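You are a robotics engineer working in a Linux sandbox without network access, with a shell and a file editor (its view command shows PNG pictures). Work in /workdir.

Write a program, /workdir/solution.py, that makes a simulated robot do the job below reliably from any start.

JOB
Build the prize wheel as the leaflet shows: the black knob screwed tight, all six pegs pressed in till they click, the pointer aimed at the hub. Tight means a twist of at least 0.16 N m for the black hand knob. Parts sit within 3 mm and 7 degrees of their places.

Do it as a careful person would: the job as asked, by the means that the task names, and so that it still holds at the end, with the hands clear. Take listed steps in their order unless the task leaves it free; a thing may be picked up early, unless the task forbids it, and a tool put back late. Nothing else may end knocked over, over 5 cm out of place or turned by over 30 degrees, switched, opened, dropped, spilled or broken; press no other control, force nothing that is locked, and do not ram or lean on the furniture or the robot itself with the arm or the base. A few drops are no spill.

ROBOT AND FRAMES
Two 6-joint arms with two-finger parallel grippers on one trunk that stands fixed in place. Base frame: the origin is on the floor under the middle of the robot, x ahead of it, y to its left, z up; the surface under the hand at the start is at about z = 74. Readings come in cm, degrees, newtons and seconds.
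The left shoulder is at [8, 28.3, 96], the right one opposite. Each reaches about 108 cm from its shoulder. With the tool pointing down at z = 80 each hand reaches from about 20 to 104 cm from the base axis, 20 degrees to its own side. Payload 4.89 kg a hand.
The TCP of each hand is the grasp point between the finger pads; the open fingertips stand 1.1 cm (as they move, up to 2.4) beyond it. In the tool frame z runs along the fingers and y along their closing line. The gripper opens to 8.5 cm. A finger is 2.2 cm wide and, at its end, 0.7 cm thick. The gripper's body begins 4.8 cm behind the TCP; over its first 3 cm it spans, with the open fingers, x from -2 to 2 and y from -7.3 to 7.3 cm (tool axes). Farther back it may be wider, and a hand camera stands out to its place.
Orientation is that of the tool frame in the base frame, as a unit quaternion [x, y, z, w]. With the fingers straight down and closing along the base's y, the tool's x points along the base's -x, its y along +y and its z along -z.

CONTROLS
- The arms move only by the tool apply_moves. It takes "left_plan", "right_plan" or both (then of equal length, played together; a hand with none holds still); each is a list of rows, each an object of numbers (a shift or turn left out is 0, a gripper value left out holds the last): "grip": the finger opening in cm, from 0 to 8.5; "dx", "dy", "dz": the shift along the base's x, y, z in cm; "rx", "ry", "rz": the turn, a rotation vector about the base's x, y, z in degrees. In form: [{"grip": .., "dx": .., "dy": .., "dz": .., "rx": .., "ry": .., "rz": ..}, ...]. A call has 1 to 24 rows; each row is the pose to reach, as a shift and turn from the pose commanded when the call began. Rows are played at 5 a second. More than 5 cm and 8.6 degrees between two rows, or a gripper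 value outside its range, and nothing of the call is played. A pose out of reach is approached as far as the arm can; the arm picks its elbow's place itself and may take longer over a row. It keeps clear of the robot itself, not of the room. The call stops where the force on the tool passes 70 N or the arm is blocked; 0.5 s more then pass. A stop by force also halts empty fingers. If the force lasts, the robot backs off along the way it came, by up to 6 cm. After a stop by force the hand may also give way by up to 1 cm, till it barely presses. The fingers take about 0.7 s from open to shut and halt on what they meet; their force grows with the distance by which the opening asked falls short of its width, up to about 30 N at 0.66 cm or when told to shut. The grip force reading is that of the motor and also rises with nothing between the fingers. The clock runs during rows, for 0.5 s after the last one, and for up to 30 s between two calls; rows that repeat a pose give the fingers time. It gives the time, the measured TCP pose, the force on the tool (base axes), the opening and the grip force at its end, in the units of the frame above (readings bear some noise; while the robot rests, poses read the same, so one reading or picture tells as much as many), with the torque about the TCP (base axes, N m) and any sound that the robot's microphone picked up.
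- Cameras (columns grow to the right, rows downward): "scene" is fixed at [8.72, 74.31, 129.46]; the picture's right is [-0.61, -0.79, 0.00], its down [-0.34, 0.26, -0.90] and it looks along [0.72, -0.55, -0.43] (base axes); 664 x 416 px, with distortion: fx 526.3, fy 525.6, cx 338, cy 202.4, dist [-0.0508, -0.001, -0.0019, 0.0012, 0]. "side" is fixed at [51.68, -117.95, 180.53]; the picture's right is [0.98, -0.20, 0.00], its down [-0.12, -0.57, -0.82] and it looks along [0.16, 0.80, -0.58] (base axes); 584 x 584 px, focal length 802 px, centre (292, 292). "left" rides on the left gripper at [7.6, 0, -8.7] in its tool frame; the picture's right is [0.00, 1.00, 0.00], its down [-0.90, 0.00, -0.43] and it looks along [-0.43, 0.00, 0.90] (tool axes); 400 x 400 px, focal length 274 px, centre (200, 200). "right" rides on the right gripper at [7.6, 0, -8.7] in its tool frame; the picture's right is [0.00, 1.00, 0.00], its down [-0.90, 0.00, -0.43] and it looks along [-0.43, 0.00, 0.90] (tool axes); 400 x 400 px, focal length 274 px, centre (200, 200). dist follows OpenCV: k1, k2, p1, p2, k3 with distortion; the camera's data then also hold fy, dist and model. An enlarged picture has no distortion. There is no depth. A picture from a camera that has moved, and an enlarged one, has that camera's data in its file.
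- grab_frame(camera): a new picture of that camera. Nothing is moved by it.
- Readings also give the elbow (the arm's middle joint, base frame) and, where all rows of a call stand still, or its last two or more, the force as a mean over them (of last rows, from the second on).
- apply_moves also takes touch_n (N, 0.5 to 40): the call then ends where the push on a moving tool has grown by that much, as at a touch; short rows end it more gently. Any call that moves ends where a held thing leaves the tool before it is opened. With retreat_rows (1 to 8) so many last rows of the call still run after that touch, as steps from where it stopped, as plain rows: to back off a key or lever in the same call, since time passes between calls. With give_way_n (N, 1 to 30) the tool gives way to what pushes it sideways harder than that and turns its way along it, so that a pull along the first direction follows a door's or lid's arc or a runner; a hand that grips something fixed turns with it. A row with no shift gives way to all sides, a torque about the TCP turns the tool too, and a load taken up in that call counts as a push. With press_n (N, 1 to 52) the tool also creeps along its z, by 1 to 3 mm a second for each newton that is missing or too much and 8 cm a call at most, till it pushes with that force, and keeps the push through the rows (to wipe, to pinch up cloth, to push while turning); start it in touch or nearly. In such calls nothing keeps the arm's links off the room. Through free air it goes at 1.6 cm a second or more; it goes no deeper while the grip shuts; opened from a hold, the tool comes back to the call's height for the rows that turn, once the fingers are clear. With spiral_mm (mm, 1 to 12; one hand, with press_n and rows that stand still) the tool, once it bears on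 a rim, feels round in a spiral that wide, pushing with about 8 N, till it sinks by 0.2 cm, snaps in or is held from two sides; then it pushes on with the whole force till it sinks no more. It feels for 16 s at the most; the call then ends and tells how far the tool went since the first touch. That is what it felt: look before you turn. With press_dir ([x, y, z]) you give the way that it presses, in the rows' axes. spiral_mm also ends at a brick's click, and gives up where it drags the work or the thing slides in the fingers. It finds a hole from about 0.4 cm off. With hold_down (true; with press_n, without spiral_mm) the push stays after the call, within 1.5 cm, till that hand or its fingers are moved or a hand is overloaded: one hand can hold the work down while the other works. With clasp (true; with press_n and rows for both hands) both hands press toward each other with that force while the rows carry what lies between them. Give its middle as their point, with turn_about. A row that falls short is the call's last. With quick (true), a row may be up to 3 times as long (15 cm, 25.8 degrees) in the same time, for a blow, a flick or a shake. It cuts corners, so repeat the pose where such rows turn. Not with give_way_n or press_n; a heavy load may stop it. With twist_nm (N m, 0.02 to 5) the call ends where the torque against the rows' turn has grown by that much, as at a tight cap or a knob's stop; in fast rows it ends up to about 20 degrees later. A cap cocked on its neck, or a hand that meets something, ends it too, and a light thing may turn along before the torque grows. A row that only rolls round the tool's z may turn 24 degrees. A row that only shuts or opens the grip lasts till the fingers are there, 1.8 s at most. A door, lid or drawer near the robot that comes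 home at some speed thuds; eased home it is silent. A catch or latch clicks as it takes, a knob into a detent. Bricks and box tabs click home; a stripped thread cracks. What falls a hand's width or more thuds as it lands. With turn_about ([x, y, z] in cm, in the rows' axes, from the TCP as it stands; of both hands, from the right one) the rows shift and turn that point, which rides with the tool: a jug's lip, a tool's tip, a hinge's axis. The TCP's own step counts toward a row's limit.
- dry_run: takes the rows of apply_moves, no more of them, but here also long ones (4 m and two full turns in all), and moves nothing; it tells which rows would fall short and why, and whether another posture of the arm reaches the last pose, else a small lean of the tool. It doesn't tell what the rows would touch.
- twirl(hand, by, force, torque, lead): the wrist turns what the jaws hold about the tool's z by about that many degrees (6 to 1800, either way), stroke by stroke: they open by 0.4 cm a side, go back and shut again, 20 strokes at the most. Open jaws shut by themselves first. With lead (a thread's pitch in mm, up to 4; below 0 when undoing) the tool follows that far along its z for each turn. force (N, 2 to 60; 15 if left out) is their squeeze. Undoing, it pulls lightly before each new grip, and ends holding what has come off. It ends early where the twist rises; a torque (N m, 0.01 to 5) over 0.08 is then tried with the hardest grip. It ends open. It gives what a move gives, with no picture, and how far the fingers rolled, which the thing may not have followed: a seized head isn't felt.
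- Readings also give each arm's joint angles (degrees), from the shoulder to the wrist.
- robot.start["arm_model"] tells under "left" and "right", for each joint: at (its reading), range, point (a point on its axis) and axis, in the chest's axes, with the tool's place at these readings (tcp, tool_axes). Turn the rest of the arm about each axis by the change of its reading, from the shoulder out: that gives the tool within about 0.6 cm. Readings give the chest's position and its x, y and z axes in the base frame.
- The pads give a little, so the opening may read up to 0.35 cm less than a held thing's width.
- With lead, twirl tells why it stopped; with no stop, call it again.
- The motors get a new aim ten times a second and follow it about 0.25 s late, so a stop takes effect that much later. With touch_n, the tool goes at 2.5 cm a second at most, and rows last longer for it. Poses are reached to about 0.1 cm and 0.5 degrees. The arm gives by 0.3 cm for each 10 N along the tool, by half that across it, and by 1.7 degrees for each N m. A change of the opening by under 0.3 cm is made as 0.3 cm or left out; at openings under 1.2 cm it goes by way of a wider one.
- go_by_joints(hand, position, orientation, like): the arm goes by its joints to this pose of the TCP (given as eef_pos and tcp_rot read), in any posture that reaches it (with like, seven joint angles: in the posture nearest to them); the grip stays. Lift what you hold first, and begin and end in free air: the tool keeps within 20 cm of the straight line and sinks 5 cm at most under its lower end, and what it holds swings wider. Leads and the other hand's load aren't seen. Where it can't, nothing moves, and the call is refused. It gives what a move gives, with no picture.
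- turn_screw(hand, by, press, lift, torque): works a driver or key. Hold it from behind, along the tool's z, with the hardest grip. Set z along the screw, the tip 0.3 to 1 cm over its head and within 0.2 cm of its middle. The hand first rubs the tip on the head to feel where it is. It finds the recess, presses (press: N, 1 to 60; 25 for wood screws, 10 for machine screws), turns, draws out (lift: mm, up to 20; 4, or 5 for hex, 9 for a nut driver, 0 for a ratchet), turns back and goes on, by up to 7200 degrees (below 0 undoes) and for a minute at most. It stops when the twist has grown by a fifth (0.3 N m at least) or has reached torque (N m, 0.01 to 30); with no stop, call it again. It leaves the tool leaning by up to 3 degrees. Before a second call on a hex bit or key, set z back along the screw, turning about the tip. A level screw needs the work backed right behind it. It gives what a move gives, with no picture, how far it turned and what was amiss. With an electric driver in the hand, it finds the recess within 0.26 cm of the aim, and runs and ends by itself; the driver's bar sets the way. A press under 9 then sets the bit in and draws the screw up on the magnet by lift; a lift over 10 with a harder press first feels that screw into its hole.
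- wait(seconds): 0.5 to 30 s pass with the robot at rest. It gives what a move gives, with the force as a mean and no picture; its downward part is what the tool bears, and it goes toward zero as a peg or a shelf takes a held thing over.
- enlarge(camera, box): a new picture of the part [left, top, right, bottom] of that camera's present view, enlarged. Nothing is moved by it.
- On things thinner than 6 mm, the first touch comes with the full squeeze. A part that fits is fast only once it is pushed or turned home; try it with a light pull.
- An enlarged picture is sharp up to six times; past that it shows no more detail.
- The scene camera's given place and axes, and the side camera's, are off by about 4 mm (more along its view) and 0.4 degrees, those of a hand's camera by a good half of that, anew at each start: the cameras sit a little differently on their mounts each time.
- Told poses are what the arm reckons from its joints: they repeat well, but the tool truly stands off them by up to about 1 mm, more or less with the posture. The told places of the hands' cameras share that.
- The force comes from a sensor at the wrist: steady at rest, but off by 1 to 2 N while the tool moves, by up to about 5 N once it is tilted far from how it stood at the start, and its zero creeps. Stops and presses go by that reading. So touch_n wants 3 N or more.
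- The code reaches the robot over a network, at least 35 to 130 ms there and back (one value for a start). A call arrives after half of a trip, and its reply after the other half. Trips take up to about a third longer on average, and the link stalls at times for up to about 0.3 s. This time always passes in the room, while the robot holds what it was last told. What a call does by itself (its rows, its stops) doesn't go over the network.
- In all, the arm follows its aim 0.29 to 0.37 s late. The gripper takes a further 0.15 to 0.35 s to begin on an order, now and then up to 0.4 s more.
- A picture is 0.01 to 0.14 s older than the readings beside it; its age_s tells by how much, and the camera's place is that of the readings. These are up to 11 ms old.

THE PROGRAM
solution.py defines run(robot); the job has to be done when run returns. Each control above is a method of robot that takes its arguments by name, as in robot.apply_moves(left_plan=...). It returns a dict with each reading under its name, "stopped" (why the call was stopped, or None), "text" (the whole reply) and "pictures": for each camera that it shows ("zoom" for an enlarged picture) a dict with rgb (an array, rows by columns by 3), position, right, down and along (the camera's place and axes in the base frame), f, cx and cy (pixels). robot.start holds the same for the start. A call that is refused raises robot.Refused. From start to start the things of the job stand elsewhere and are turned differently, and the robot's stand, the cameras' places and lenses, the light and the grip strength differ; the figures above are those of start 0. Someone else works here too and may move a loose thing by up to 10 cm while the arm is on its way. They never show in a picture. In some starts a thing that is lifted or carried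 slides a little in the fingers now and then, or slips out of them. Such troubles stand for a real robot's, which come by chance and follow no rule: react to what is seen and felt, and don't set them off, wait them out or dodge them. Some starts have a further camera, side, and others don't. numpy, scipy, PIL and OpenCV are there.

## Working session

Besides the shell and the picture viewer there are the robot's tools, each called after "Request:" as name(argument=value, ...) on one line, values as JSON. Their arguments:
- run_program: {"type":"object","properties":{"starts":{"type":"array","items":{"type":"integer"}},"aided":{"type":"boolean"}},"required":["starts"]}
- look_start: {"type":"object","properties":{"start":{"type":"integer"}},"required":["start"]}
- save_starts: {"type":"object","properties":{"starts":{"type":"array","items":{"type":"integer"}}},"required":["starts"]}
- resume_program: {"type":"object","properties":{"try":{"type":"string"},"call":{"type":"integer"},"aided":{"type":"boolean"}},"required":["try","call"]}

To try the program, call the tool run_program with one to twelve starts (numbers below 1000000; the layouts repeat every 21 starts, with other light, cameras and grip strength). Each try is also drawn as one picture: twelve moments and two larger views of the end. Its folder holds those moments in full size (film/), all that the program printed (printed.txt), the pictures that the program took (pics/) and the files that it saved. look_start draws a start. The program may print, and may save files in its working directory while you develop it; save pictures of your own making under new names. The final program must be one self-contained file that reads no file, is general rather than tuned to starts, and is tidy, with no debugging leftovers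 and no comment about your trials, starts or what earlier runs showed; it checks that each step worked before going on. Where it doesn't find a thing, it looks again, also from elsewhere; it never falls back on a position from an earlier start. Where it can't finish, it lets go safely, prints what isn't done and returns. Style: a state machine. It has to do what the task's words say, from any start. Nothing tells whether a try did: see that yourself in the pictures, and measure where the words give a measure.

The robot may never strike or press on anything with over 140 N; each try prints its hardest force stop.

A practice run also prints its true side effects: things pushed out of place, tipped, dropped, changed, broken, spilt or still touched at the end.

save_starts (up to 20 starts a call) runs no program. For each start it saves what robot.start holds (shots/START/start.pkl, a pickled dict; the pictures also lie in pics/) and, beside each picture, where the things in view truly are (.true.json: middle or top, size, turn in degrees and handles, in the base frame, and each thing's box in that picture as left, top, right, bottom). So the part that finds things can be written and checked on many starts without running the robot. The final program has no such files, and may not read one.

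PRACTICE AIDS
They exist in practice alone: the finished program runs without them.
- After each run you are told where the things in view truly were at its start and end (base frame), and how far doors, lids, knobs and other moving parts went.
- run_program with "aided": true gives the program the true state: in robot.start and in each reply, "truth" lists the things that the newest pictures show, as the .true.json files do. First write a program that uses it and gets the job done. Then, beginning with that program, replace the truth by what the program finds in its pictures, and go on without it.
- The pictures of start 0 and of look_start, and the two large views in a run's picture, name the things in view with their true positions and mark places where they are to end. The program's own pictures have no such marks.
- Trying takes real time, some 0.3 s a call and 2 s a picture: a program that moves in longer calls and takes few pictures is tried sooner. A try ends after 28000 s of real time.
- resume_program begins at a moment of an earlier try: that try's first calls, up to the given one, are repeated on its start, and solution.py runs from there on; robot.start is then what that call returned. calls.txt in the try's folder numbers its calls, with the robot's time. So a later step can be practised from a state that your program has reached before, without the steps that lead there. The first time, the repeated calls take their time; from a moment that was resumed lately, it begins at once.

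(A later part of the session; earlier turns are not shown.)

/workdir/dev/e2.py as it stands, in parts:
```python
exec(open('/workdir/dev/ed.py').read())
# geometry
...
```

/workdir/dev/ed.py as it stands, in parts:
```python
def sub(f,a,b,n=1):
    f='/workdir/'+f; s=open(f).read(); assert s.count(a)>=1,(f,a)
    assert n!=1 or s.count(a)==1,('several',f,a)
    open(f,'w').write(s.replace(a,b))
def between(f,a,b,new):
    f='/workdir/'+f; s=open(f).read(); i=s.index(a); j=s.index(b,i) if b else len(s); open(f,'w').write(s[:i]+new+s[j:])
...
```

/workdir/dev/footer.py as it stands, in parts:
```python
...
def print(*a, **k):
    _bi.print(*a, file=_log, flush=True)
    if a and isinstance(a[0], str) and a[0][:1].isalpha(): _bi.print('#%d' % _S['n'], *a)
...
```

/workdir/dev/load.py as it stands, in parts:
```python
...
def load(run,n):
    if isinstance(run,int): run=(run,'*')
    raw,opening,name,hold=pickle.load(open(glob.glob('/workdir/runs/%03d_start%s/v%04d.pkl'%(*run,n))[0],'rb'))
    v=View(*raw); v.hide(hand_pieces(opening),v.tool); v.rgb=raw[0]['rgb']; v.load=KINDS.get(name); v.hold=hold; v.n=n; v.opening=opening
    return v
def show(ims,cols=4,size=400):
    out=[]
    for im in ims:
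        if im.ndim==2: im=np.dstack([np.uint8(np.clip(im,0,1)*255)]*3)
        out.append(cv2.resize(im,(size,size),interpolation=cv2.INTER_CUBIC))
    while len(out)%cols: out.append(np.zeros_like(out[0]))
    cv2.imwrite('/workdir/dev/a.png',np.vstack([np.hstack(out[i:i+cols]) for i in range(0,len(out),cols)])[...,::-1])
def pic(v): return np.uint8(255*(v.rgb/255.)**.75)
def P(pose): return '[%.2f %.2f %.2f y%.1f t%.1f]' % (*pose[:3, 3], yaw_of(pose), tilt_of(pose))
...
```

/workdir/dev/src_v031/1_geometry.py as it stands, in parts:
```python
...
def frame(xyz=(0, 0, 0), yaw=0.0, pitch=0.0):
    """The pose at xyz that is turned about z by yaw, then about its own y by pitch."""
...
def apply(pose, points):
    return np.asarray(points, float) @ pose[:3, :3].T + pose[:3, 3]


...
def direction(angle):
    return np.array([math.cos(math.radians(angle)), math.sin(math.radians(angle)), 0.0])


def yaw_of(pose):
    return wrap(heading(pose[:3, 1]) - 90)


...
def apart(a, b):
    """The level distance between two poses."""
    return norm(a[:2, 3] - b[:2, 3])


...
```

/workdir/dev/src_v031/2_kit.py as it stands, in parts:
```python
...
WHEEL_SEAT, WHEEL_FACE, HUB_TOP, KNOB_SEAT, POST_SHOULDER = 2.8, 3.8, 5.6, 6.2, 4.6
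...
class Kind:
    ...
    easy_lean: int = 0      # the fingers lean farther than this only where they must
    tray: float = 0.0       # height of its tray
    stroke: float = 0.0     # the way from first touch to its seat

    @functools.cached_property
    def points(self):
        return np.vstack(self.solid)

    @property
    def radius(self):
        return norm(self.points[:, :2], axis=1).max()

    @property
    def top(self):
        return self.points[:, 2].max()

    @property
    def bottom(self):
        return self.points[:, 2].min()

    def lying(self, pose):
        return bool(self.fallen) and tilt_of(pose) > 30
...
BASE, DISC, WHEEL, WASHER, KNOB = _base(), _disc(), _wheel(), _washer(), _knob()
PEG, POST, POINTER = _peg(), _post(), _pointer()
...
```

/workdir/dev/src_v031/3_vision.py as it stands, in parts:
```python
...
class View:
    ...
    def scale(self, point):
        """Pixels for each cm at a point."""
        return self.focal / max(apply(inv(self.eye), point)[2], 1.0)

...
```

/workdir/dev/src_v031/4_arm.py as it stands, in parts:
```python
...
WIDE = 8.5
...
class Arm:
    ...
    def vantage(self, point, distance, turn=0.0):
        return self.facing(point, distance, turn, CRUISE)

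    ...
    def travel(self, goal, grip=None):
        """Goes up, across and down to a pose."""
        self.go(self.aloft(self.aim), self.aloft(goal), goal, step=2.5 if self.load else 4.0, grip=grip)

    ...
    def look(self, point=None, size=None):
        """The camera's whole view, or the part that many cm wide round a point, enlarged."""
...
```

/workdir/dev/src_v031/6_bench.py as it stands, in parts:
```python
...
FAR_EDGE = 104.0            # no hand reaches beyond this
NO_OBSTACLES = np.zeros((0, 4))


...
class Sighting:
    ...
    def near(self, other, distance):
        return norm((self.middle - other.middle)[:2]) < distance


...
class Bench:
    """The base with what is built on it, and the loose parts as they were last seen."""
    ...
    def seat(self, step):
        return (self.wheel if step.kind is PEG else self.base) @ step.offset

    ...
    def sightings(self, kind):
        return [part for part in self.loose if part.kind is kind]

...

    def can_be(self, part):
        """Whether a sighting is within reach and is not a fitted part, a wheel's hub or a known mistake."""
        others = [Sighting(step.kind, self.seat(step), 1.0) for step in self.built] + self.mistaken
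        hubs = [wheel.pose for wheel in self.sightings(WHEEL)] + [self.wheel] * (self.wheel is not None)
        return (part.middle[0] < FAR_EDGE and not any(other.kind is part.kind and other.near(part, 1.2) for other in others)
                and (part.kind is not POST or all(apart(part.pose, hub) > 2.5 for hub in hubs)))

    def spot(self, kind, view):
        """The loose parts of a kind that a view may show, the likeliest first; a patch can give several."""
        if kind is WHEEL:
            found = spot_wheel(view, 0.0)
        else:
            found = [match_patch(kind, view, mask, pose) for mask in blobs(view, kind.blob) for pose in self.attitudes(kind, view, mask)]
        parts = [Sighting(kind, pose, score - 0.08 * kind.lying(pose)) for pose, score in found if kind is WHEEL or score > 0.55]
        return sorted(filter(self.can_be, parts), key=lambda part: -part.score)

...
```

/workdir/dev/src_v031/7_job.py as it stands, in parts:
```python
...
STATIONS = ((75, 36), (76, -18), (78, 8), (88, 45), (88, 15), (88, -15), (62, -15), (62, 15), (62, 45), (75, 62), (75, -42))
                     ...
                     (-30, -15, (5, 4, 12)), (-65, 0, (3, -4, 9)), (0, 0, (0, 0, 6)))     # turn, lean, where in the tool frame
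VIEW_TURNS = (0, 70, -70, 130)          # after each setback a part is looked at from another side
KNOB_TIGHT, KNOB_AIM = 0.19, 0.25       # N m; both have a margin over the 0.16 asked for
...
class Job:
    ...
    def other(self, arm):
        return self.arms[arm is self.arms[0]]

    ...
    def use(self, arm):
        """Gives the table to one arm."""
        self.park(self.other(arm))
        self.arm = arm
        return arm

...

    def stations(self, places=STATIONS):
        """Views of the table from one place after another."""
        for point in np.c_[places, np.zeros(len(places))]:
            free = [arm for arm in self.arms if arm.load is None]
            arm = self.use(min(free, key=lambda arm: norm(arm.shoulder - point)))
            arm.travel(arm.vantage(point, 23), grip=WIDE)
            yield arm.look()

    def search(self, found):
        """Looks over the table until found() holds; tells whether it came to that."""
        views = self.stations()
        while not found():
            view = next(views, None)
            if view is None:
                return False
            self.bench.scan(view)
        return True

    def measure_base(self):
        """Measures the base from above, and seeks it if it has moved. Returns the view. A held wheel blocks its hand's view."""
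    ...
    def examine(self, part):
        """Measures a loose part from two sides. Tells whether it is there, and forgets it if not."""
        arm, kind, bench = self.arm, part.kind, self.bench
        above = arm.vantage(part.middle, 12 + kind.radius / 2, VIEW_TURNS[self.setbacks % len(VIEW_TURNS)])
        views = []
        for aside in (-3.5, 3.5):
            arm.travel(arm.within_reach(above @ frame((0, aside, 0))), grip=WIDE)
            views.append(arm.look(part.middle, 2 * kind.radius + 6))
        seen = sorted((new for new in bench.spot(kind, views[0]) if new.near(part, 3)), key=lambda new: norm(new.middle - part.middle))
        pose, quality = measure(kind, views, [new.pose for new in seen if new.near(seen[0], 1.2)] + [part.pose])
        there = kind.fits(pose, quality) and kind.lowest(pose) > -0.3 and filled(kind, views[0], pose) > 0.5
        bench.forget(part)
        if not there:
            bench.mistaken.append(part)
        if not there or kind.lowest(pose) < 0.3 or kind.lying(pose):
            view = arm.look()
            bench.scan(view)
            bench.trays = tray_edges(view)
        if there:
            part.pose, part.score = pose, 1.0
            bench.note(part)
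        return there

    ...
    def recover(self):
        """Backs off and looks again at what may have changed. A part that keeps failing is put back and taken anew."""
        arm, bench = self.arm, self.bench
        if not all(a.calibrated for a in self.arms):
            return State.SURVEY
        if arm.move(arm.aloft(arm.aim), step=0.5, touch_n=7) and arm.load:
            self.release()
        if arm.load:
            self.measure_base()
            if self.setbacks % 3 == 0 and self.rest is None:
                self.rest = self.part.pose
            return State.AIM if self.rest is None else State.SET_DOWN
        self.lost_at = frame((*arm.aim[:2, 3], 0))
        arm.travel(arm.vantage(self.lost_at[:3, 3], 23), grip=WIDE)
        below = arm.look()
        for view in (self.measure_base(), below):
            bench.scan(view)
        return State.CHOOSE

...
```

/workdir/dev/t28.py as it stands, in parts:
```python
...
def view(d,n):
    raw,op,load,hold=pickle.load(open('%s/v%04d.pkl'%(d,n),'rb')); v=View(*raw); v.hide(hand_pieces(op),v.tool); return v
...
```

View /workdir/start0/pics/000_scene.png

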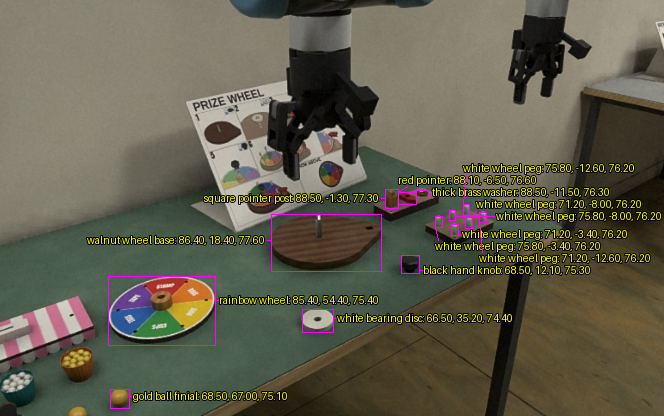

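```bash
cd /workdir && cat dev/load.py dev/ed.py dev/footer.py dev/exp_wheel.py dev/exp_drop.py dev/mkdrop.sh dev/brief.py; ls runs/031_start27 | head -50
```

```text
import pickle, glob, sys
exec(''.join(open(f).read() for f in sorted(glob.glob('/workdir/src/[1-9]_*.py'))))
np.set_printoptions(precision=2,suppress=True,linewidth=200)
KINDS={k.name:k for k in (BASE,DISC,WHEEL,WASHER,KNOB,PEG,POST,POINTER)}
def load(run,n):
    if isinstance(run,int): run=(run,'*')
    raw,opening,name,hold=pickle.load(open(glob.glob('/workdir/runs/%03d_start%s/v%04d.pkl'%(*run,n))[0],'rb'))
    v=View(*raw); v.hide(hand_pieces(opening),v.tool); v.rgb=raw[0]['rgb']; v.load=KINDS.get(name); v.hold=hold; v.n=n; v.opening=opening
    return v
def show(ims,cols=4,size=400):
    out=[]
    for im in ims:
        if im.ndim==2: im=np.dstack([np.uint8(np.clip(im,0,1)*255)]*3)
        out.append(cv2.resize(im,(size,size),interpolation=cv2.INTER_CUBIC))
    while len(out)%cols: out.append(np.zeros_like(out[0]))
    cv2.imwrite('/workdir/dev/a.png',np.vstack([np.hstack(out[i:i+cols]) for i in range(0,len(out),cols)])[...,::-1])
def pic(v): return np.uint8(255*(v.rgb/255.)**.75)
def P(pose): return '[%.2f %.2f %.2f y%.1f t%.1f]' % (*pose[:3, 3], yaw_of(pose), tilt_of(pose))
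def draw(v,pieces,pose,im=None,col=(255,0,255)):
    im=pic(v).copy() if im is None else im
    for p in outline(v,pieces,inv(v.eye)@pose)[1]: cv2.circle(im,tuple(np.int32(p)),1,col,-1)
    return im
def sub(f,a,b,n=1):
    f='/workdir/'+f; s=open(f).read(); assert s.count(a)>=1,(f,a)
    assert n!=1 or s.count(a)==1,('several',f,a)
    open(f,'w').write(s.replace(a,b))
def between(f,a,b,new):
    f='/workdir/'+f; s=open(f).read(); i=s.index(a); j=s.index(b,i) if b else len(s); open(f,'w').write(s[:i]+new+s[j:])
G,K,V,A,P,B,J=['src/'+x for x in ('1_geometry.py','2_kit.py','3_vision.py','4_arm.py','5_plan.py','6_bench.py','7_job.py')]


# ======================= development logging =======================
import time as _time, traceback as _tb, pickle as _pk, sys as _sys
np.set_printoptions(precision=2, suppress=True, linewidth=220)
_S = {'n': 0, 'truth': {}, 'pic': 0}
import builtins as _bi
_log = open('log.txt', 'w')
def print(*a, **k):
    _bi.print(*a, file=_log, flush=True)
    if a and isinstance(a[0], str) and a[0][:1].isalpha(): _bi.print('#%d' % _S['n'], *a)
def _p(pose): return '[%.2f %.2f %.2f y%.1f t%.1f]' % (*pose[:3, 3], yaw_of(pose), tilt_of(pose))
def _t(pose): return '[%.2f %.2f %.2f y%.1f l%.1f]' % (*pose[:3, 3], yaw_of(pose), lean_of(pose))
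_call = Arm.call
def call(self, control, **a):
    try: return _call(self, control, **a)
    finally: _logcall(self, a)
def _logcall(self, a):
    _S['n'] += 1; R = self.reading; r = R['stopped']
    extra = [l for l in R['text'].split('\n') if l.strip() and not l.startswith(('left_', 'right_', 'chest', 'time_s', 'left joints', 'right joints', 'stopped in', 'truth'))]
    o = {k: v for k, v in a.items() if not k.endswith('_plan') and k != 'press_dir'}
    print('   #%d t%.0f %s %s %s F%s T%s o%.2f %s %s' % (_S['n'], R['time_s'], self.name[0], o or '', _t(self.pose), self.force, R[self.name + '_torque'], self.opening, ('STOP ' + r[:330].replace('the force on the tool changed by as much as was asked; the commanded pose now lies on the row\'s line, as far along as the tool got', 'touch')) if r else '', extra or ''))
Arm.call = call
_View = View.__init__
def vinit(self, picture, *a):
    _View(self, picture, *a); self.rgb = picture['rgb']; _S['n'] += 1; self.n = _S['n']
    self.raw = ({k: picture[k] for k in ('rgb', 'f', 'cx', 'cy')}, *a)
View.__init__ = vinit
_look = Arm.look
def look(self, *a):
    v = _look(self, *a)
    _pk.dump((v.raw, self.opening, self.load and self.load.name, self.hold), open('v%04d.pkl' % v.n, 'wb'))
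    return v
Arm.look = look
_fit = fit
def fit(marks, views, place, spread, reach=12, values=None):
    v, q = _fit(marks, views, place, spread, reach, values)
    if _S.get('quiet'): return v, q
    for view in views:
        im = cv2.resize(np.uint8(255 * (view.rgb / 255.) ** .75), None, fx=1.5, fy=1.5, interpolation=cv2.INTER_CUBIC)
        for pieces, colour in marks:
            t = trace(view, pieces, None, place(v, view), 3); px = view.pixels(apply(place(v, view), t.points)); g = t.gaps(place(v, view))
            for p, w, gg in zip(px, t.weights, g): cv2.circle(im, tuple(np.int32(p * 1.5)), 1, (0, 255, 0) if w > .5 and abs(gg) < 2 else (255, 0, 0), -1)
        _S['pic'] += 1; cv2.imwrite('f%04d_%03d_%s_%02d.jpg' % (view.n, _S['pic'], marks[0][1].__name__, q * 99), im[..., ::-1])
    print('      fit v%d %s q%.2f' % (views[0].n, marks[0][1].__name__, q), v)
    return v, q
_refine = refine
def refine(*a, **k):
    p, q = _refine(*a, **k); _S.get('quiet') or print('        ->', _p(p)); return p, q
def _wrap(name):
    f = getattr(Job, name)
    def g(self):
        print('== %s %s  cpu %.0f' % (name, self.step.kind.name if self.step else '', _time.process_time()))
        r = f(self)
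        if name == 'survey': print('   base', _p(self.bench.base)); [print('   ', s.kind.name, _p(s.pose), '%.2f' % s.score) for s in self.bench.loose]
        if name == 'find': print('   chose', _p(self.part.pose), '%.2f' % self.part.score, 'of', ['%.0f,%.0f,%.1f:%.2f' % (*s.pose[:3, 3], s.score) for s in self.bench.sightings(self.step.kind)])
        if name == 'plan' and self.grasp: print('   grasp', self.grasp.arm.name, _t(self.grasp.tool), '%.1f' % self.grasp.cost, self.grasp.snug, self.rest is not None and _p(self.rest))
        if name == 'calibrate': print('   tables', [a.table for a in self.arms])
        return r
    setattr(Job, name, g)
for _s in State:
    if hasattr(Job, _s.name.lower()): _wrap(_s.name.lower())
_gap = Job.gap
def gap(self):
    g = _gap(self)
    if _S.get('gap') != _S['n']: print('      gap %.2f' % g)
    _S['gap'] = _S['n']; return g
Job.gap = gap
_aim = Job.aim
def aim(self):
    arm = self.arm; kind = arm.load
    try:
        return _aim(self)
    finally:
        tr = arm.robot.last.get('truth')
        if tr and arm.load:
            tr = tr['things'] if isinstance(tr, dict) else tr
            mid = apply(arm.pose @ arm.hold, (-.36 if kind is POINTER else 0, 0, (kind.top + kind.bottom) / 2)) + (0, 0, 74)
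            t = min((t for t in tr if 'centre' in t), key=lambda t: norm(np.array(t['centre']) - mid) + 50 * (kind.name not in t['name']))
            d = arm.pose[:3, :3].T @ (np.array(t['centre']) - mid)
            print('      HOLD v%d %s true offset' % (_S['n'], kind.name), d, 'yaw', t.get('yaw'), 'tilt', t.get('tilt'), 'SLID' if norm(d) > .2 else '')
Job.aim = aim
_measure = measure
def measure(kind, views, guesses):
    _S['quiet'] = True
    p, q = _measure(kind, views, guesses); _S['quiet'] = False
    print('      measure v%d %s %d guesses -> %s q%.2f' % (views[0].n, kind.name, len(guesses), _p(p), q)); return p, q
class _Robot:
    def __init__(self, robot): self.r, self.start, self.Refused, self.last = robot, robot.start, robot.Refused, robot.start
    def __getattr__(self, name):
        def f(**k):
            self.last = getattr(self.r, name)(**k); return self.last
        return f
def run(robot):
    robot = _Robot(robot)
    try:
        Job(robot).run()
    except Exception:
        print(' ' + _tb.format_exc()); print('CRASH', _tb.format_exc().strip().split('\n')[-1])

def run(robot):
    robot.start['pictures'] = {n: robot.grab_frame(camera=n)['pictures'][n] for n in ('left', 'right')}
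    job = Job(robot); arm = job.use(job.arms[0]); arm.colour = None
    arm.travel(arm.vantage(np.array([82, 8, 0.]), 22), grip=WIDE)
    v = arm.look(); wheel = spot_wheel(v, WHEEL_SEAT)[0][0]; wheel = refine(WHEEL.marks[:1], [v], wheel, 0.8, turn=0)[0]; wheel = turn_to_sectors(v, wheel)
    _pk.dump(wheel, open('wheel.pkl', 'wb'))
    for turn in VIEW_TURNS:
        arm.travel(arm.vantage(wheel[:3, 3], 16, turn), grip=WIDE)
        arm.look()
        for a in range(0, 360, 90): arm.look(wheel[:3, 3] + 4.5 * direction(yaw_of(arm.pose) + 45 + a) + (0, 0, 1), 12)

# ---- experiment: let parts go on their way
import random as _rnd
_CHANCE = CHANCES
def _maybe_drop(state):
    def g(self):
        arm, kind = self.arm, self.step.kind
        if self.step in _S.setdefault('tried', []): return state(self)
        _S['tried'].append(self.step)
        if _rnd.random() > _CHANCE.get(kind.name, 0): return state(self)
        arm.go(arm.aloft(arm.aim))
        a, b = arm.aim[:3, 3], (self.bench.seat(self.step) if self.rest is None else self.rest)[:3, 3]
        goal = arm.within_reach(frame((*((b - a) * _rnd.uniform(0.1, 1.0))[:2], 0)) @ arm.aim)
        n = max(int(norm(goal[:3, 3] - a) / 2.5), 3)
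        path = [frame((goal[:3, 3] - a) * i / n) @ arm.aim for i in range(1, n + 1)][-22:]
        rows = [row(t[:3, 3] - a, np.eye(3), kind.width + 2 if i >= len(path) - 3 else None) for i, t in enumerate(path)]
        arm.aim = path[-1]; arm.play(rows)
        print('DROP', kind.name, 'at', goal[:2, 3])
        arm.set_grip(0)
    return g
Job.aim = _maybe_drop(Job.aim)
Job.set_down = _maybe_drop(Job.set_down)
#!/bin/bash
cd /workdir; ./build.sh; sed "s/CHANCES/$1/" dev/exp_drop.py >> solution.py
import sys,re,glob
# brief.py runglob : one line per step
for f in sorted(glob.glob('/workdir/runs/'+sys.argv[1]+'/log.txt')):
    print('##',f.split('/')[-2]); line=''; st=''; L=open(f).read().split('\n')
    for i,l in enumerate(L):
        if l.startswith('=='):
            st=l.split()[1]
            if st=='find': print(line); line='%s:'%l.split()[2][:4]
            if st in('set_down','recover','click','review'): line+=' <%s>'%st
            continue
        m=re.match(r'\s+#(\d+) t(\d+) (\w)',l)
        if m:
            n,arm=m[1],m[3]
            if 'spiral' in l: line+=' SPIRAL#'+n
            if 'heard' in l: line+=' '+'/'.join(re.findall(r"heard: ([\w ,]+)",l))
            if 'left the tool' in l: line+=' DROP#'+n
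            if 'out of reach' in l: line+=' REACH#'+n
            if 'TWIST' in l or 'torque grew' in l: line+=' tw'
            if st=='tighten' and 'o3.' in l and 'twist_nm' not in l and ' tw' in line: line+=' '+re.search(r'T\[[^\]]*, (\S+)\]',l)[1]
            if st=='pick' and 'touch_n' in l: line+=' %s#%s l%s'%(arm,n,re.search(r' l(-?\d+)',l[l.index('['):])[1])
        m=re.match(r'\s+gap (\S+)',l)
        if m: line+=' g'+m[1]
        m=re.match(r'\s+fit v(\d+) (\w+) q(\S+)',l)
        if m and float(m[3])<0.7 and '->' in L[i+1]: line+=' (v%s %s %s)'%(m[1],m[2],m[3])
        if 'SLID' in l: line+=' SLID'+re.search(r'v\d+',l)[0]+re.search(r'\[.*\]',l)[0]+l[l.index('tilt'):].split('SLID')[0]
        if l[:1].isalpha(): line+=' !!'+l[:70]
        if st=='check' and 'painted' in l and '->' in L[i+1] and len(L)>i+3 and 'off_cloth' in L[i+2]:
            y=[float(re.search(r'y(\S+)',x)[1]) for x in (L[i+1],L[i+3])]; line+=' w%+.0f'%((y[0]-y[1]+180)%360-180)
    print(line)
calls.txt
f0002_001_painted_91.jpg
film
film.png
log.txt
pics
printed.txt
solution.py
v0002.pkl
v0004.pkl
v0005.pkl
v0006.pkl
v0007.pkl
v0008.pkl
v0010.pkl
v0011.pkl
v0012.pkl
v0013.pkl
v0014.pkl
v0016.pkl
v0017.pkl
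v0018.pkl
v0019.pkl
v0020.pkl
v0023.pkl
v0024.pkl
v0025.pkl
v0026.pkl
v0027.pkl
wheel.pkl
```

```bash
cd /workdir && cat > dev/t29.py <<'EOF'
exec(open('/workdir/dev/load.py').read())
run=(31,27)
wheel=pickle.load(open('/workdir/runs/031_start27/wheel.pkl','rb')); print(P(wheel))
b=Bench(); b.wheel=wheel; b.base=frame((*wheel[:2,3],0),0)
ims=[]
for f in sorted(glob.glob('/workdir/runs/031_start27/v*.pkl')):
    n=int(f[-8:-4]); v=load(run,n)
    s=b.spot(PEG,v)
    print(n,'scale %.0f'%v.scale(wheel[:3,3]),[(P(x.pose),round(x.score,2)) for x in s if apart(x.pose,wheel)<10])
    ims.append(pic(v))
show(ims[1:11]+[],cols=5,size=320)
EOF
python3 dev/t29.py
```

```text
[79.80 9.38 2.80 y-69.3 t0.0]
2 scale 10 [('[86.97 8.21 4.70 y0.0 t0.0]', np.float64(0.71)), ('[82.34 2.45 4.70 y0.0 t0.0]', np.float64(0.69)), ('[75.27 12.81 4.70 y0.0 t0.0]', np.float64(0.61)), ('[86.66 7.78 4.45 y20.0 t90.0]', np.float64(0.53)), ('[82.20 2.95 4.46 y-60.0 t90.0]', np.float64(0.51))]
4 scale 11 [('[86.76 8.23 4.70 y0.0 t0.0]', np.float64(0.7)), ('[75.11 12.89 4.70 y0.0 t0.0]', np.float64(0.62)), ('[81.09 10.34 4.46 y-120.0 t90.0]', np.float64(0.6)), ('[74.28 7.63 4.70 y0.0 t0.0]', np.float64(0.58)), ('[88.46 7.56 4.46 y150.0 t90.0]', np.float64(0.56)), ('[82.33 2.47 4.70 y0.0 t0.0]', np.float64(0.55))]
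5 scale 34 [('[86.61 8.29 4.70 y0.0 t0.0]', np.float64(0.83)), ('[83.63 14.66 4.46 y-180.0 t90.0]', np.float64(0.77)), ('[86.56 8.27 4.46 y-10.0 t90.0]', np.float64(0.7)), ('[82.04 14.47 4.70 y0.0 t0.0]', np.float64(0.69)), ('[80.96 10.36 4.46 y-120.0 t90.0]', np.float64(0.54))]
6 scale 31 [('[83.72 14.64 4.46 y-180.0 t90.0]', np.float64(0.82)), ('[82.12 14.45 4.70 y0.0 t0.0]', np.float64(0.74)), ('[80.80 10.44 4.45 y-110.0 t90.0]', np.float64(0.55))]
7 scale 31 [('[80.16 8.10 4.46 y90.0 t90.0]', np.float64(0.54))]
8 scale 34 [('[86.60 8.30 4.70 y0.0 t0.0]', np.float64(0.83)), ('[86.55 8.29 4.46 y-10.0 t90.0]', np.float64(0.71)), ('[82.28 2.56 4.70 y0.0 t0.0]', np.float64(0.6)), ('[80.16 8.11 4.46 y90.0 t90.0]', np.float64(0.54))]
10 scale 11 [('[87.01 7.70 4.70 y0.0 t0.0]', np.float64(0.74)), ('[86.85 7.47 4.46 y30.0 t90.0]', np.float64(0.59)), ('[74.64 6.50 4.70 y0.0 t0.0]', np.float64(0.57)), ('[80.00 11.27 4.46 y-80.0 t90.0]', np.float64(0.55))]
11 scale 34 [('[83.80 14.29 4.46 y-180.0 t90.0]', np.float64(0.81)), ('[79.92 8.91 4.46 y90.0 t90.0]', np.float64(0.63))]
12 scale 31 [('[79.80 11.01 4.46 y-80.0 t90.0]', np.float64(0.65)), ('[79.73 9.61 4.70 y0.0 t0.0]', np.float64(0.58))]
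13 scale 31 [('[82.38 2.11 4.70 y0.0 t0.0]', np.float64(0.69)), ('[79.89 8.93 4.46 y90.0 t90.0]', np.float64(0.62))]
14 scale 34 [('[86.83 7.67 4.70 y0.0 t0.0]', np.float64(0.82)), ('[83.77 14.30 4.46 y-180.0 t90.0]', np.float64(0.8)), ('[86.56 7.60 4.46 y20.0 t90.0]', np.float64(0.66)), ('[79.99 11.06 4.46 y-90.0 t90.0]', np.float64(0.63))]
16 scale 11 [('[75.95 13.58 4.70 y0.0 t0.0]', np.float64(0.66)), ('[87.39 8.38 4.70 y0.0 t0.0]', np.float64(0.63)), ('[79.35 7.24 4.46 y80.0 t90.0]', np.float64(0.6)), ('[87.38 8.74 4.46 y-60.0 t90.0]', np.float64(0.54))]
17 scale 34 [('[87.22 8.65 4.70 y0.0 t0.0]', np.float64(0.71)), ('[82.72 2.82 4.70 y0.0 t0.0]', np.float64(0.56))]
18 scale 31 [('[84.00 14.81 4.46 y-180.0 t90.0]', np.float64(0.83)), ('[87.18 8.65 4.70 y0.0 t0.0]', np.float64(0.7)), ('[82.74 14.94 4.70 y0.0 t0.0]', np.float64(0.58))]
19 scale 31 [('[79.08 8.28 4.70 y0.0 t0.0]', np.float64(0.59))]
20 scale 34 []
23 scale 11 [('[82.82 2.08 4.70 y0.0 t0.0]', np.float64(0.71)), ('[78.37 3.54 4.46 y-20.0 t90.0]', np.float64(0.52))]
24 scale 34 []
25 scale 31 [('[82.82 2.06 4.70 y0.0 t0.0]', np.float64(0.7))]
26 scale 31 [('[87.32 7.59 4.70 y0.0 t0.0]', np.float64(0.82)), ('[82.82 2.06 4.70 y0.0 t0.0]', np.float64(0.71)), ('[79.57 10.49 4.70 y0.0 t0.0]', np.float64(0.57)), ('[86.92 7.11 4.46 y50.0 t90.0]', np.float64(0.53))]
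27 scale 34 [('[84.08 14.22 4.46 y-180.0 t90.0]', np.float64(0.82))]
```

View /workdir/dev/a.png

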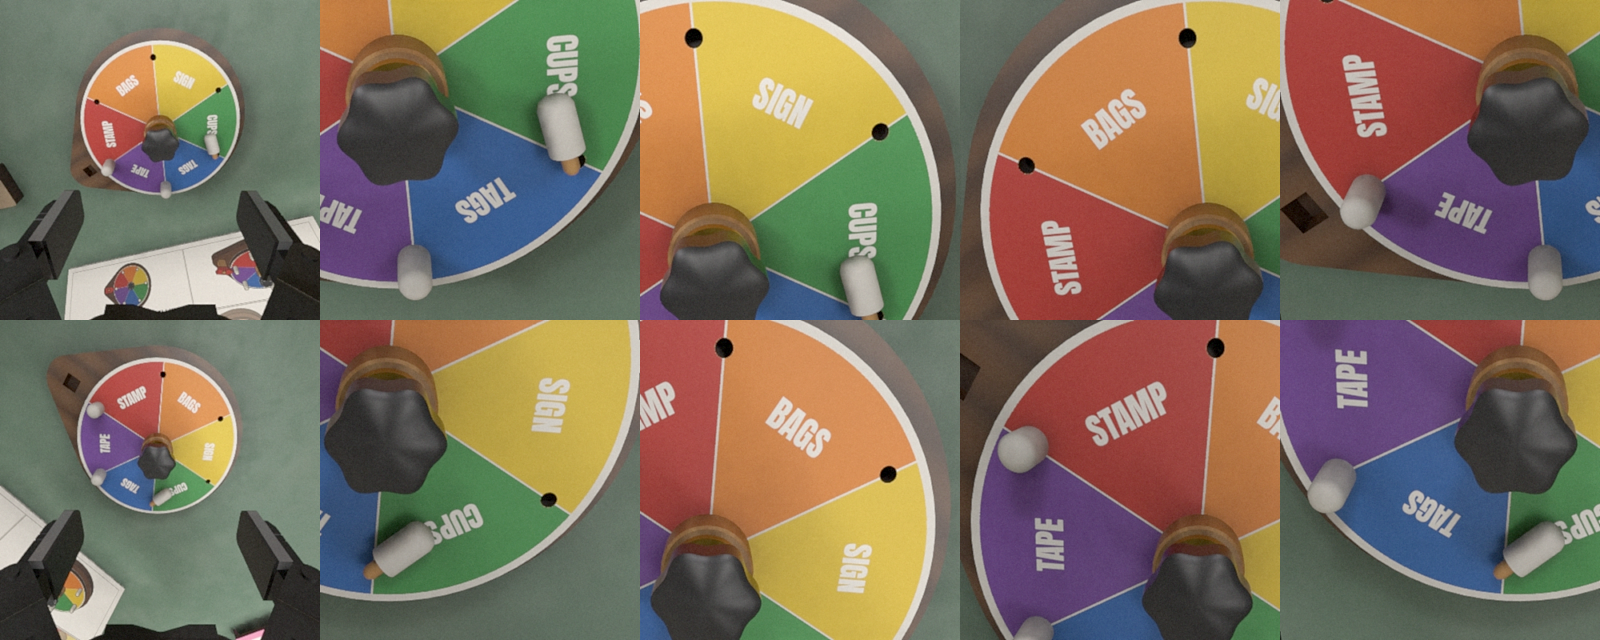

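```bash
cd /workdir && cat > /tmp/e.py <<'EOF'
exec(open('/workdir/dev/ed.py').read())
between(B,'    def can_be(self, part):','    def spot(self, kind, view):','''    def can_be(self, part, view):
        """Whether a sighting is within reach and is not a fitted part, a known mistake, a wheel's hub or its lettering."""
        others = [Sighting(step.kind, self.seat(step), 1.0) for step in self.built] + self.mistaken
        wheels = [wheel.pose for wheel in self.sightings(WHEEL)] + [self.wheel] * (self.wheel is not None)
        from_hub = min((norm((part.middle - wheel[:3, 3])[:2]) for wheel in wheels), default=math.inf)
        if part.kind in (PEG, POST) and from_hub < 2.2 or part.kind is PEG and from_hub < 7 and view.scale(part.middle) < SHARP:
            return False
        return part.middle[0] < FAR_EDGE and not any(other.kind is part.kind and other.near(part, 1.2) for other in others)

''')
sub(B,"return sorted(filter(self.can_be, parts), key=lambda part: -part.score)","return sorted((part for part in parts if self.can_be(part, view)), key=lambda part: -part.score)")
sub(B,"NO_OBSTACLES = np.zeros((0, 4))\n","SHARP = 20.0                # pixels for each cm; with fewer, a peg can't be told from the wheel's lettering\nNO_OBSTACLES = np.zeros((0, 4))\n")
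sub(J,'''    def search(self, found):''','''    def wheel_views(self):
        """Near views of the fitted wheel, a quarter at a time."""
        arm, wheel = self.arm, self.bench.wheel
        if wheel is not None:
            middle = apply(wheel, (0, 0, WHEEL_FACE - WHEEL_SEAT))
            self.use(arm).travel(arm.vantage(middle, 15, self.view_turn), grip=WIDE)
            for angle in range(45, 360, 90):
                yield arm.look(middle + 4.5 * direction(yaw_of(arm.pose) + angle), 12)

    def search(self, found):''')
sub(J,'''    def stations(self, places=STATIONS):''','''    @property
    def view_turn(self):
        """After each setback things are looked at from another side."""
        return VIEW_TURNS[self.setbacks % len(VIEW_TURNS)]

    def stations(self, places=STATIONS):''')
sub(J,"VIEW_TURNS = (0, 70, -70, 130)          # after each setback a part is looked at from another side","VIEW_TURNS = (0, 70, -70, 130)")
sub(J,"12 + kind.radius / 2, VIEW_TURNS[self.setbacks % len(VIEW_TURNS)])","12 + kind.radius / 2, self.view_turn)")
sub(J,"for view in (self.measure_base(), below):","for view in (self.measure_base(), below, *self.wheel_views()):")
EOF
python3 /tmp/e.py && python3 dev/t29.py && grep -n "2.5 for hub" -r dev/src_v031 | head -2
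```

```text
[79.80 9.38 2.80 y-69.3 t0.0]
2 scale 10 [('[86.97 8.21 4.70 y0.0 t0.0]', np.float64(0.71)), ('[82.34 2.45 4.70 y0.0 t0.0]', np.float64(0.69)), ('[86.66 7.78 4.45 y20.0 t90.0]', np.float64(0.53)), ('[82.20 2.95 4.46 y-60.0 t90.0]', np.float64(0.51))]
4 scale 11 [('[86.76 8.23 4.70 y0.0 t0.0]', np.float64(0.7)), ('[88.46 7.56 4.46 y150.0 t90.0]', np.float64(0.56)), ('[82.33 2.47 4.70 y0.0 t0.0]', np.float64(0.55))]
5 scale 34 [('[86.61 8.29 4.70 y0.0 t0.0]', np.float64(0.83)), ('[83.63 14.66 4.46 y-180.0 t90.0]', np.float64(0.77)), ('[86.56 8.27 4.46 y-10.0 t90.0]', np.float64(0.7)), ('[82.04 14.47 4.70 y0.0 t0.0]', np.float64(0.69))]
6 scale 31 [('[83.72 14.64 4.46 y-180.0 t90.0]', np.float64(0.82)), ('[82.12 14.45 4.70 y0.0 t0.0]', np.float64(0.74))]
7 scale 31 []
8 scale 34 [('[86.60 8.30 4.70 y0.0 t0.0]', np.float64(0.83)), ('[86.55 8.29 4.46 y-10.0 t90.0]', np.float64(0.71)), ('[82.28 2.56 4.70 y0.0 t0.0]', np.float64(0.6))]
10 scale 11 [('[87.01 7.70 4.70 y0.0 t0.0]', np.float64(0.74)), ('[86.85 7.47 4.46 y30.0 t90.0]', np.float64(0.59))]
11 scale 34 [('[83.80 14.29 4.46 y-180.0 t90.0]', np.float64(0.81))]
12 scale 31 []
13 scale 31 [('[82.38 2.11 4.70 y0.0 t0.0]', np.float64(0.69))]
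14 scale 34 [('[86.83 7.67 4.70 y0.0 t0.0]', np.float64(0.82)), ('[83.77 14.30 4.46 y-180.0 t90.0]', np.float64(0.8)), ('[86.56 7.60 4.46 y20.0 t90.0]', np.float64(0.66))]
16 scale 11 [('[87.39 8.38 4.70 y0.0 t0.0]', np.float64(0.63)), ('[87.38 8.74 4.46 y-60.0 t90.0]', np.float64(0.54))]
17 scale 34 [('[87.22 8.65 4.70 y0.0 t0.0]', np.float64(0.71)), ('[82.72 2.82 4.70 y0.0 t0.0]', np.float64(0.56))]
18 scale 31 [('[84.00 14.81 4.46 y-180.0 t90.0]', np.float64(0.83)), ('[87.18 8.65 4.70 y0.0 t0.0]', np.float64(0.7)), ('[82.74 14.94 4.70 y0.0 t0.0]', np.float64(0.58))]
19 scale 31 []
20 scale 34 []
23 scale 11 [('[82.82 2.08 4.70 y0.0 t0.0]', np.float64(0.71))]
24 scale 34 []
25 scale 31 [('[82.82 2.06 4.70 y0.0 t0.0]', np.float64(0.7))]
26 scale 31 [('[87.32 7.59 4.70 y0.0 t0.0]', np.float64(0.82)), ('[82.82 2.06 4.70 y0.0 t0.0]', np.float64(0.71)), ('[86.92 7.11 4.46 y50.0 t90.0]', np.float64(0.53))]
27 scale 34 [('[84.08 14.22 4.46 y-180.0 t90.0]', np.float64(0.82))]
dev/src_v031/6_bench.py:126:                and (part.kind is not POST or all(apart(part.pose, hub) > 2.5 for hub in hubs)))
```

```bash
cd /workdir && sed -i 's/in (PEG, POST) and from_hub < 2.2/in (PEG, POST) and from_hub < 2.5/' src/6_bench.py && dev/mkdrop.sh "dict(peg=.55)" && sed -i 's/_rnd.uniform(0.1, 1.0)/_rnd.uniform(0.95, 1.2)/' solution.py && tail -22 solution.py | head -14
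```

```text
1826 solution.py

# ---- experiment: let parts go on their way
import random as _rnd
_CHANCE = dict(peg=.55)
def _maybe_drop(state):
    def g(self):
        arm, kind = self.arm, self.step.kind
        if self.step in _S.setdefault('tried', []): return state(self)
        _S['tried'].append(self.step)
        if _rnd.random() > _CHANCE.get(kind.name, 0): return state(self)
        arm.go(arm.aloft(arm.aim))
        a, b = arm.aim[:3, 3], (self.bench.seat(self.step) if self.rest is None else self.rest)[:3, 3]
        goal = arm.within_reach(frame((*((b - a) * _rnd.uniform(0.95, 1.2))[:2], 0)) @ arm.aim)
        n = max(int(norm(goal[:3, 3] - a) / 2.5), 3)
```

Request:
run_program(starts=[28,30,31])

```text
start 28: the program ran to its end; ended at 894 s after 439 calls; force stops 0; side effects: none; picture: runs/032_start28/film.png
truly, at the start (base frame, cm): walnut wheel base middle [80.5, -1.0, 77.6], turned -96.0 degrees; white bearing disc middle [74.6, 37.6, 74.4], turned -179.0 degrees; rainbow wheel middle [91.2, 30.7, 75.4], turned -140.0 degrees; thick brass washer middle [88.5, -26.5, 76.3], turned -90.0 degrees; square pointer post middle [88.5, -16.3, 77.3], turned -90.0 degrees; red pointer middle [88.1, -21.5, 76.6], turned 0.0 degrees; white wheel peg middle [71.2, -18.4, 76.2], turned -90.0 degrees; white wheel peg middle [75.8, -18.4, 76.2], turned -90.0 degrees; white wheel peg middle [71.2, -23.0, 76.2], turned -90.0 degrees; white wheel peg middle [75.8, -23.0, 76.2], turned -90.0 degrees; white wheel peg middle [71.2, -27.6, 76.2], turned -90.0 degrees; white wheel peg middle [75.8, -27.6, 76.2], turned -90.0 degrees; black hand knob middle [65.0, -5.4, 75.3], turned -46.0 degrees
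truly, at the end (base frame, cm): walnut wheel base middle [80.4, -1.1, 77.6], turned -97.0 degrees; white bearing disc middle [80.7, 0.8, 76.4], turned 144.0 degrees; rainbow wheel middle [80.7, 0.8, 78.2], turned -99.0 degrees; thick brass washer middle [80.7, 0.8, 79.8], turned -129.0 degrees; square pointer post middle [79.3, -10.3, 77.2], turned -7.0 degrees; red pointer middle [79.3, -10.0, 79.1], turned -97.0 degrees; white wheel peg middle [87.6, 3.5, 78.4], turned -80.0 degrees; white wheel peg middle [73.8, -1.8, 78.4], turned -84.0 degrees; white wheel peg middle [75.0, 5.5, 78.4], turned 20.0 degrees; white wheel peg middle [79.5, -6.5, 78.4], turned -70.0 degrees; white wheel peg middle [86.4, -3.9, 78.4], turned -84.0 degrees; white wheel peg middle [81.9, 8.1, 78.4], turned -54.0 degrees; black hand knob middle [80.7, 0.8, 81.5], turned -32.0 degrees; gold ball finial middle [68.5, 52.0, 75.1], turned -90.0 degrees; gold ball finial middle [68.5, 57.5, 75.1], turned -90.0 degrees; candy chalkboard middle [68.5, 66.3, 78.4], turned -90.0 degrees
#316 DROP peg at [75.63 10.24]
#317 aim: the peg slipped out of the fingers
#364 aim: the right arm was stopped on its way
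#439 the prize wheel is built

start 30: the program ran to its end; ended at 983 s after 477 calls; force stops 0; side effects: none; picture: runs/032_start30/film.png
truly, at the start (base frame, cm): walnut wheel base middle [88.2, 5.8, 77.6], turned -95.0 degrees; white bearing disc middle [70.6, 33.2, 74.4], turned 50.0 degrees; rainbow wheel middle [88.8, 34.8, 75.4], turned -151.0 degrees; thick brass washer middle [88.5, -21.5, 76.3], turned -90.0 degrees; square pointer post middle [88.5, -11.3, 77.3], turned -90.0 degrees; red pointer middle [88.1, -16.5, 76.6], turned 0.0 degrees; white wheel peg middle [71.2, -13.4, 76.2], turned -90.0 degrees; white wheel peg middle [75.8, -13.4, 76.2], turned -90.0 degrees; white wheel peg middle [71.2, -18.0, 76.2], turned -90.0 degrees; white wheel peg middle [75.8, -18.0, 76.2], turned -90.0 degrees; white wheel peg middle [71.2, -22.6, 76.2], turned -90.0 degrees; white wheel peg middle [75.8, -22.6, 76.2], turned -90.0 degrees; black hand knob middle [68.6, 1.2, 75.3], turned 158.0 degrees
truly, at the end (base frame, cm): walnut wheel base middle [88.1, 5.8, 77.6], turned -99.0 degrees; white bearing disc middle [88.5, 7.7, 76.4], turned 27.0 degrees; rainbow wheel middle [88.5, 7.7, 78.2], turned -99.0 degrees; thick brass washer middle [88.5, 7.7, 79.8], turned -129.0 degrees; square pointer post middle [86.6, -3.4, 77.2], turned -9.0 degrees; red pointer middle [86.6, -3.0, 79.1], turned -99.0 degrees; white wheel peg middle [87.3, 0.4, 78.4], turned -71.0 degrees; white wheel peg middle [81.5, 5.1, 78.4], turned -140.0 degrees; white wheel peg middle [94.2, 3.0, 78.4], turned -85.0 degrees; white wheel peg middle [89.6, 15.0, 78.4], turned -68.0 degrees; white wheel peg middle [95.4, 10.3, 78.4], turned -68.0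 degrees; white wheel peg middle [82.7, 12.4, 78.4], turned -24.0 degrees; black hand knob middle [88.4, 7.7, 81.5], turned 150.0 degrees; orange candy cup middle [77.5, 60.0, 75.7], turned -90.0 degrees
#273 DROP peg at [88.93 13.73]
#274 aim: the peg slipped out of the fingers
#345 DROP peg at [81.34  4.48]
#346 aim: the peg slipped out of the fingers
#402 DROP peg at [70.7  -5.14]
#403 set_down: the peg slipped out of the fingers
#477 the prize wheel is built

start 31: the program ran to its end; ended at 1251 s after 653 calls; force stops 0; side effects: none; picture: runs/032_start31/film.png
truly, at the start (base frame, cm): walnut wheel base middle [83.4, 14.1, 77.6], turned 14.0 degrees; white bearing disc middle [68.9, 42.3, 74.4], turned -13.0 degrees; rainbow wheel middle [84.0, 38.9, 75.4], turned 81.0 degrees; thick brass washer middle [88.5, -11.5, 76.3], turned -90.0 degrees; square pointer post middle [88.5, -1.3, 77.3], turned -90.0 degrees; red pointer middle [88.2, -6.2, 76.6], turned -2.0 degrees; white wheel peg middle [71.2, -3.4, 76.2], turned -90.0 degrees; white wheel peg middle [75.8, -3.4, 76.2], turned -90.0 degrees; white wheel peg middle [71.2, -8.0, 76.2], turned -90.0 degrees; white wheel peg middle [75.8, -8.0, 76.2], turned -90.0 degrees; white wheel peg middle [71.2, -12.6, 76.2], turned -90.0 degrees; white wheel peg middle [75.8, -12.6, 76.2], turned -90.0 degrees; black hand knob middle [63.7, 5.8, 75.3], turned -144.0 degrees
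truly, at the end (base frame, cm): walnut wheel base middle [77.7, 23.7, 77.6], turned 6.0 degrees; white bearing disc middle [75.8, 23.5, 76.4], turned -60.0 degrees; rainbow wheel middle [75.8, 23.5, 78.2], turned 7.0 degrees; thick brass washer middle [75.8, 23.5, 79.8], turned -97.0 degrees; square pointer post middle [88.5, -1.3, 77.3], turned -90.0 degrees; red pointer middle [88.2, -6.2, 76.6], turned -2.0 degrees; white wheel peg middle [80.3, 17.6, 78.4], turned -69.0 degrees; white wheel peg middle [71.3, 29.4, 78.4], turned -159.0 degrees; white wheel peg middle [78.7, 30.3, 78.4], turned -32.0 degrees; white wheel peg middle [72.9, 16.7, 78.4], turned -85.0 degrees; white wheel peg middle [83.1, 24.4, 78.4], turned -20.0 degrees; white wheel peg middle [64.2, -11.5, 74.6], turned -149.0 degrees; black hand knob middle [75.8, 23.5, 81.5], turned -105.0 degrees; gold ball finial middle [68.5, 67.0, 75.1], turned -90.0 degrees; gold ball finial middle [68.5, 72.5, 75.1], turned -90.0 degrees
#121 pick: the knob is not where it was
#233 DROP peg at [91.98 19.07]
#234 aim: the peg slipped out of the fingers
#281 DROP peg at [86.28  8.03]
#282 aim: the peg slipped out of the fingers
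#372 DROP peg at [79.15 10.24]
#373 aim: the peg slipped out of the fingers
#441 DROP peg at [78.12 21.6 ]
#442 aim: the peg slipped out of the fingers
#479 press: the peg has fallen out of its hole
#496 pull: the seat of the peg was out of reach
#516 pull: the seat of the peg was out of reach
#535 pull: the seat of the peg was out of reach
#554 pull: the seat of the peg was out of reach
#622 aim: the right arm was stopped on its way
#624 recover: the right arm was stopped on its way
#626 recover: the right arm was stopped on its way
#628 recover: the right arm was stopped on its way
#630 recover: the right arm was stopped on its way
#632 recover: the right arm was stopped on its way
#634 recover: the right arm was stopped on its way
#636 recover: the right arm was stopped on its way
#638 recover: the right arm was stopped on its way
#640 recover: the right arm was stopped on its way
#642 recover: the right arm was stopped on its way
#644 recover: the right arm was stopped on its way
#646 recover: the right arm was stopped on its way
#653 not done: peg, post, pointer
```

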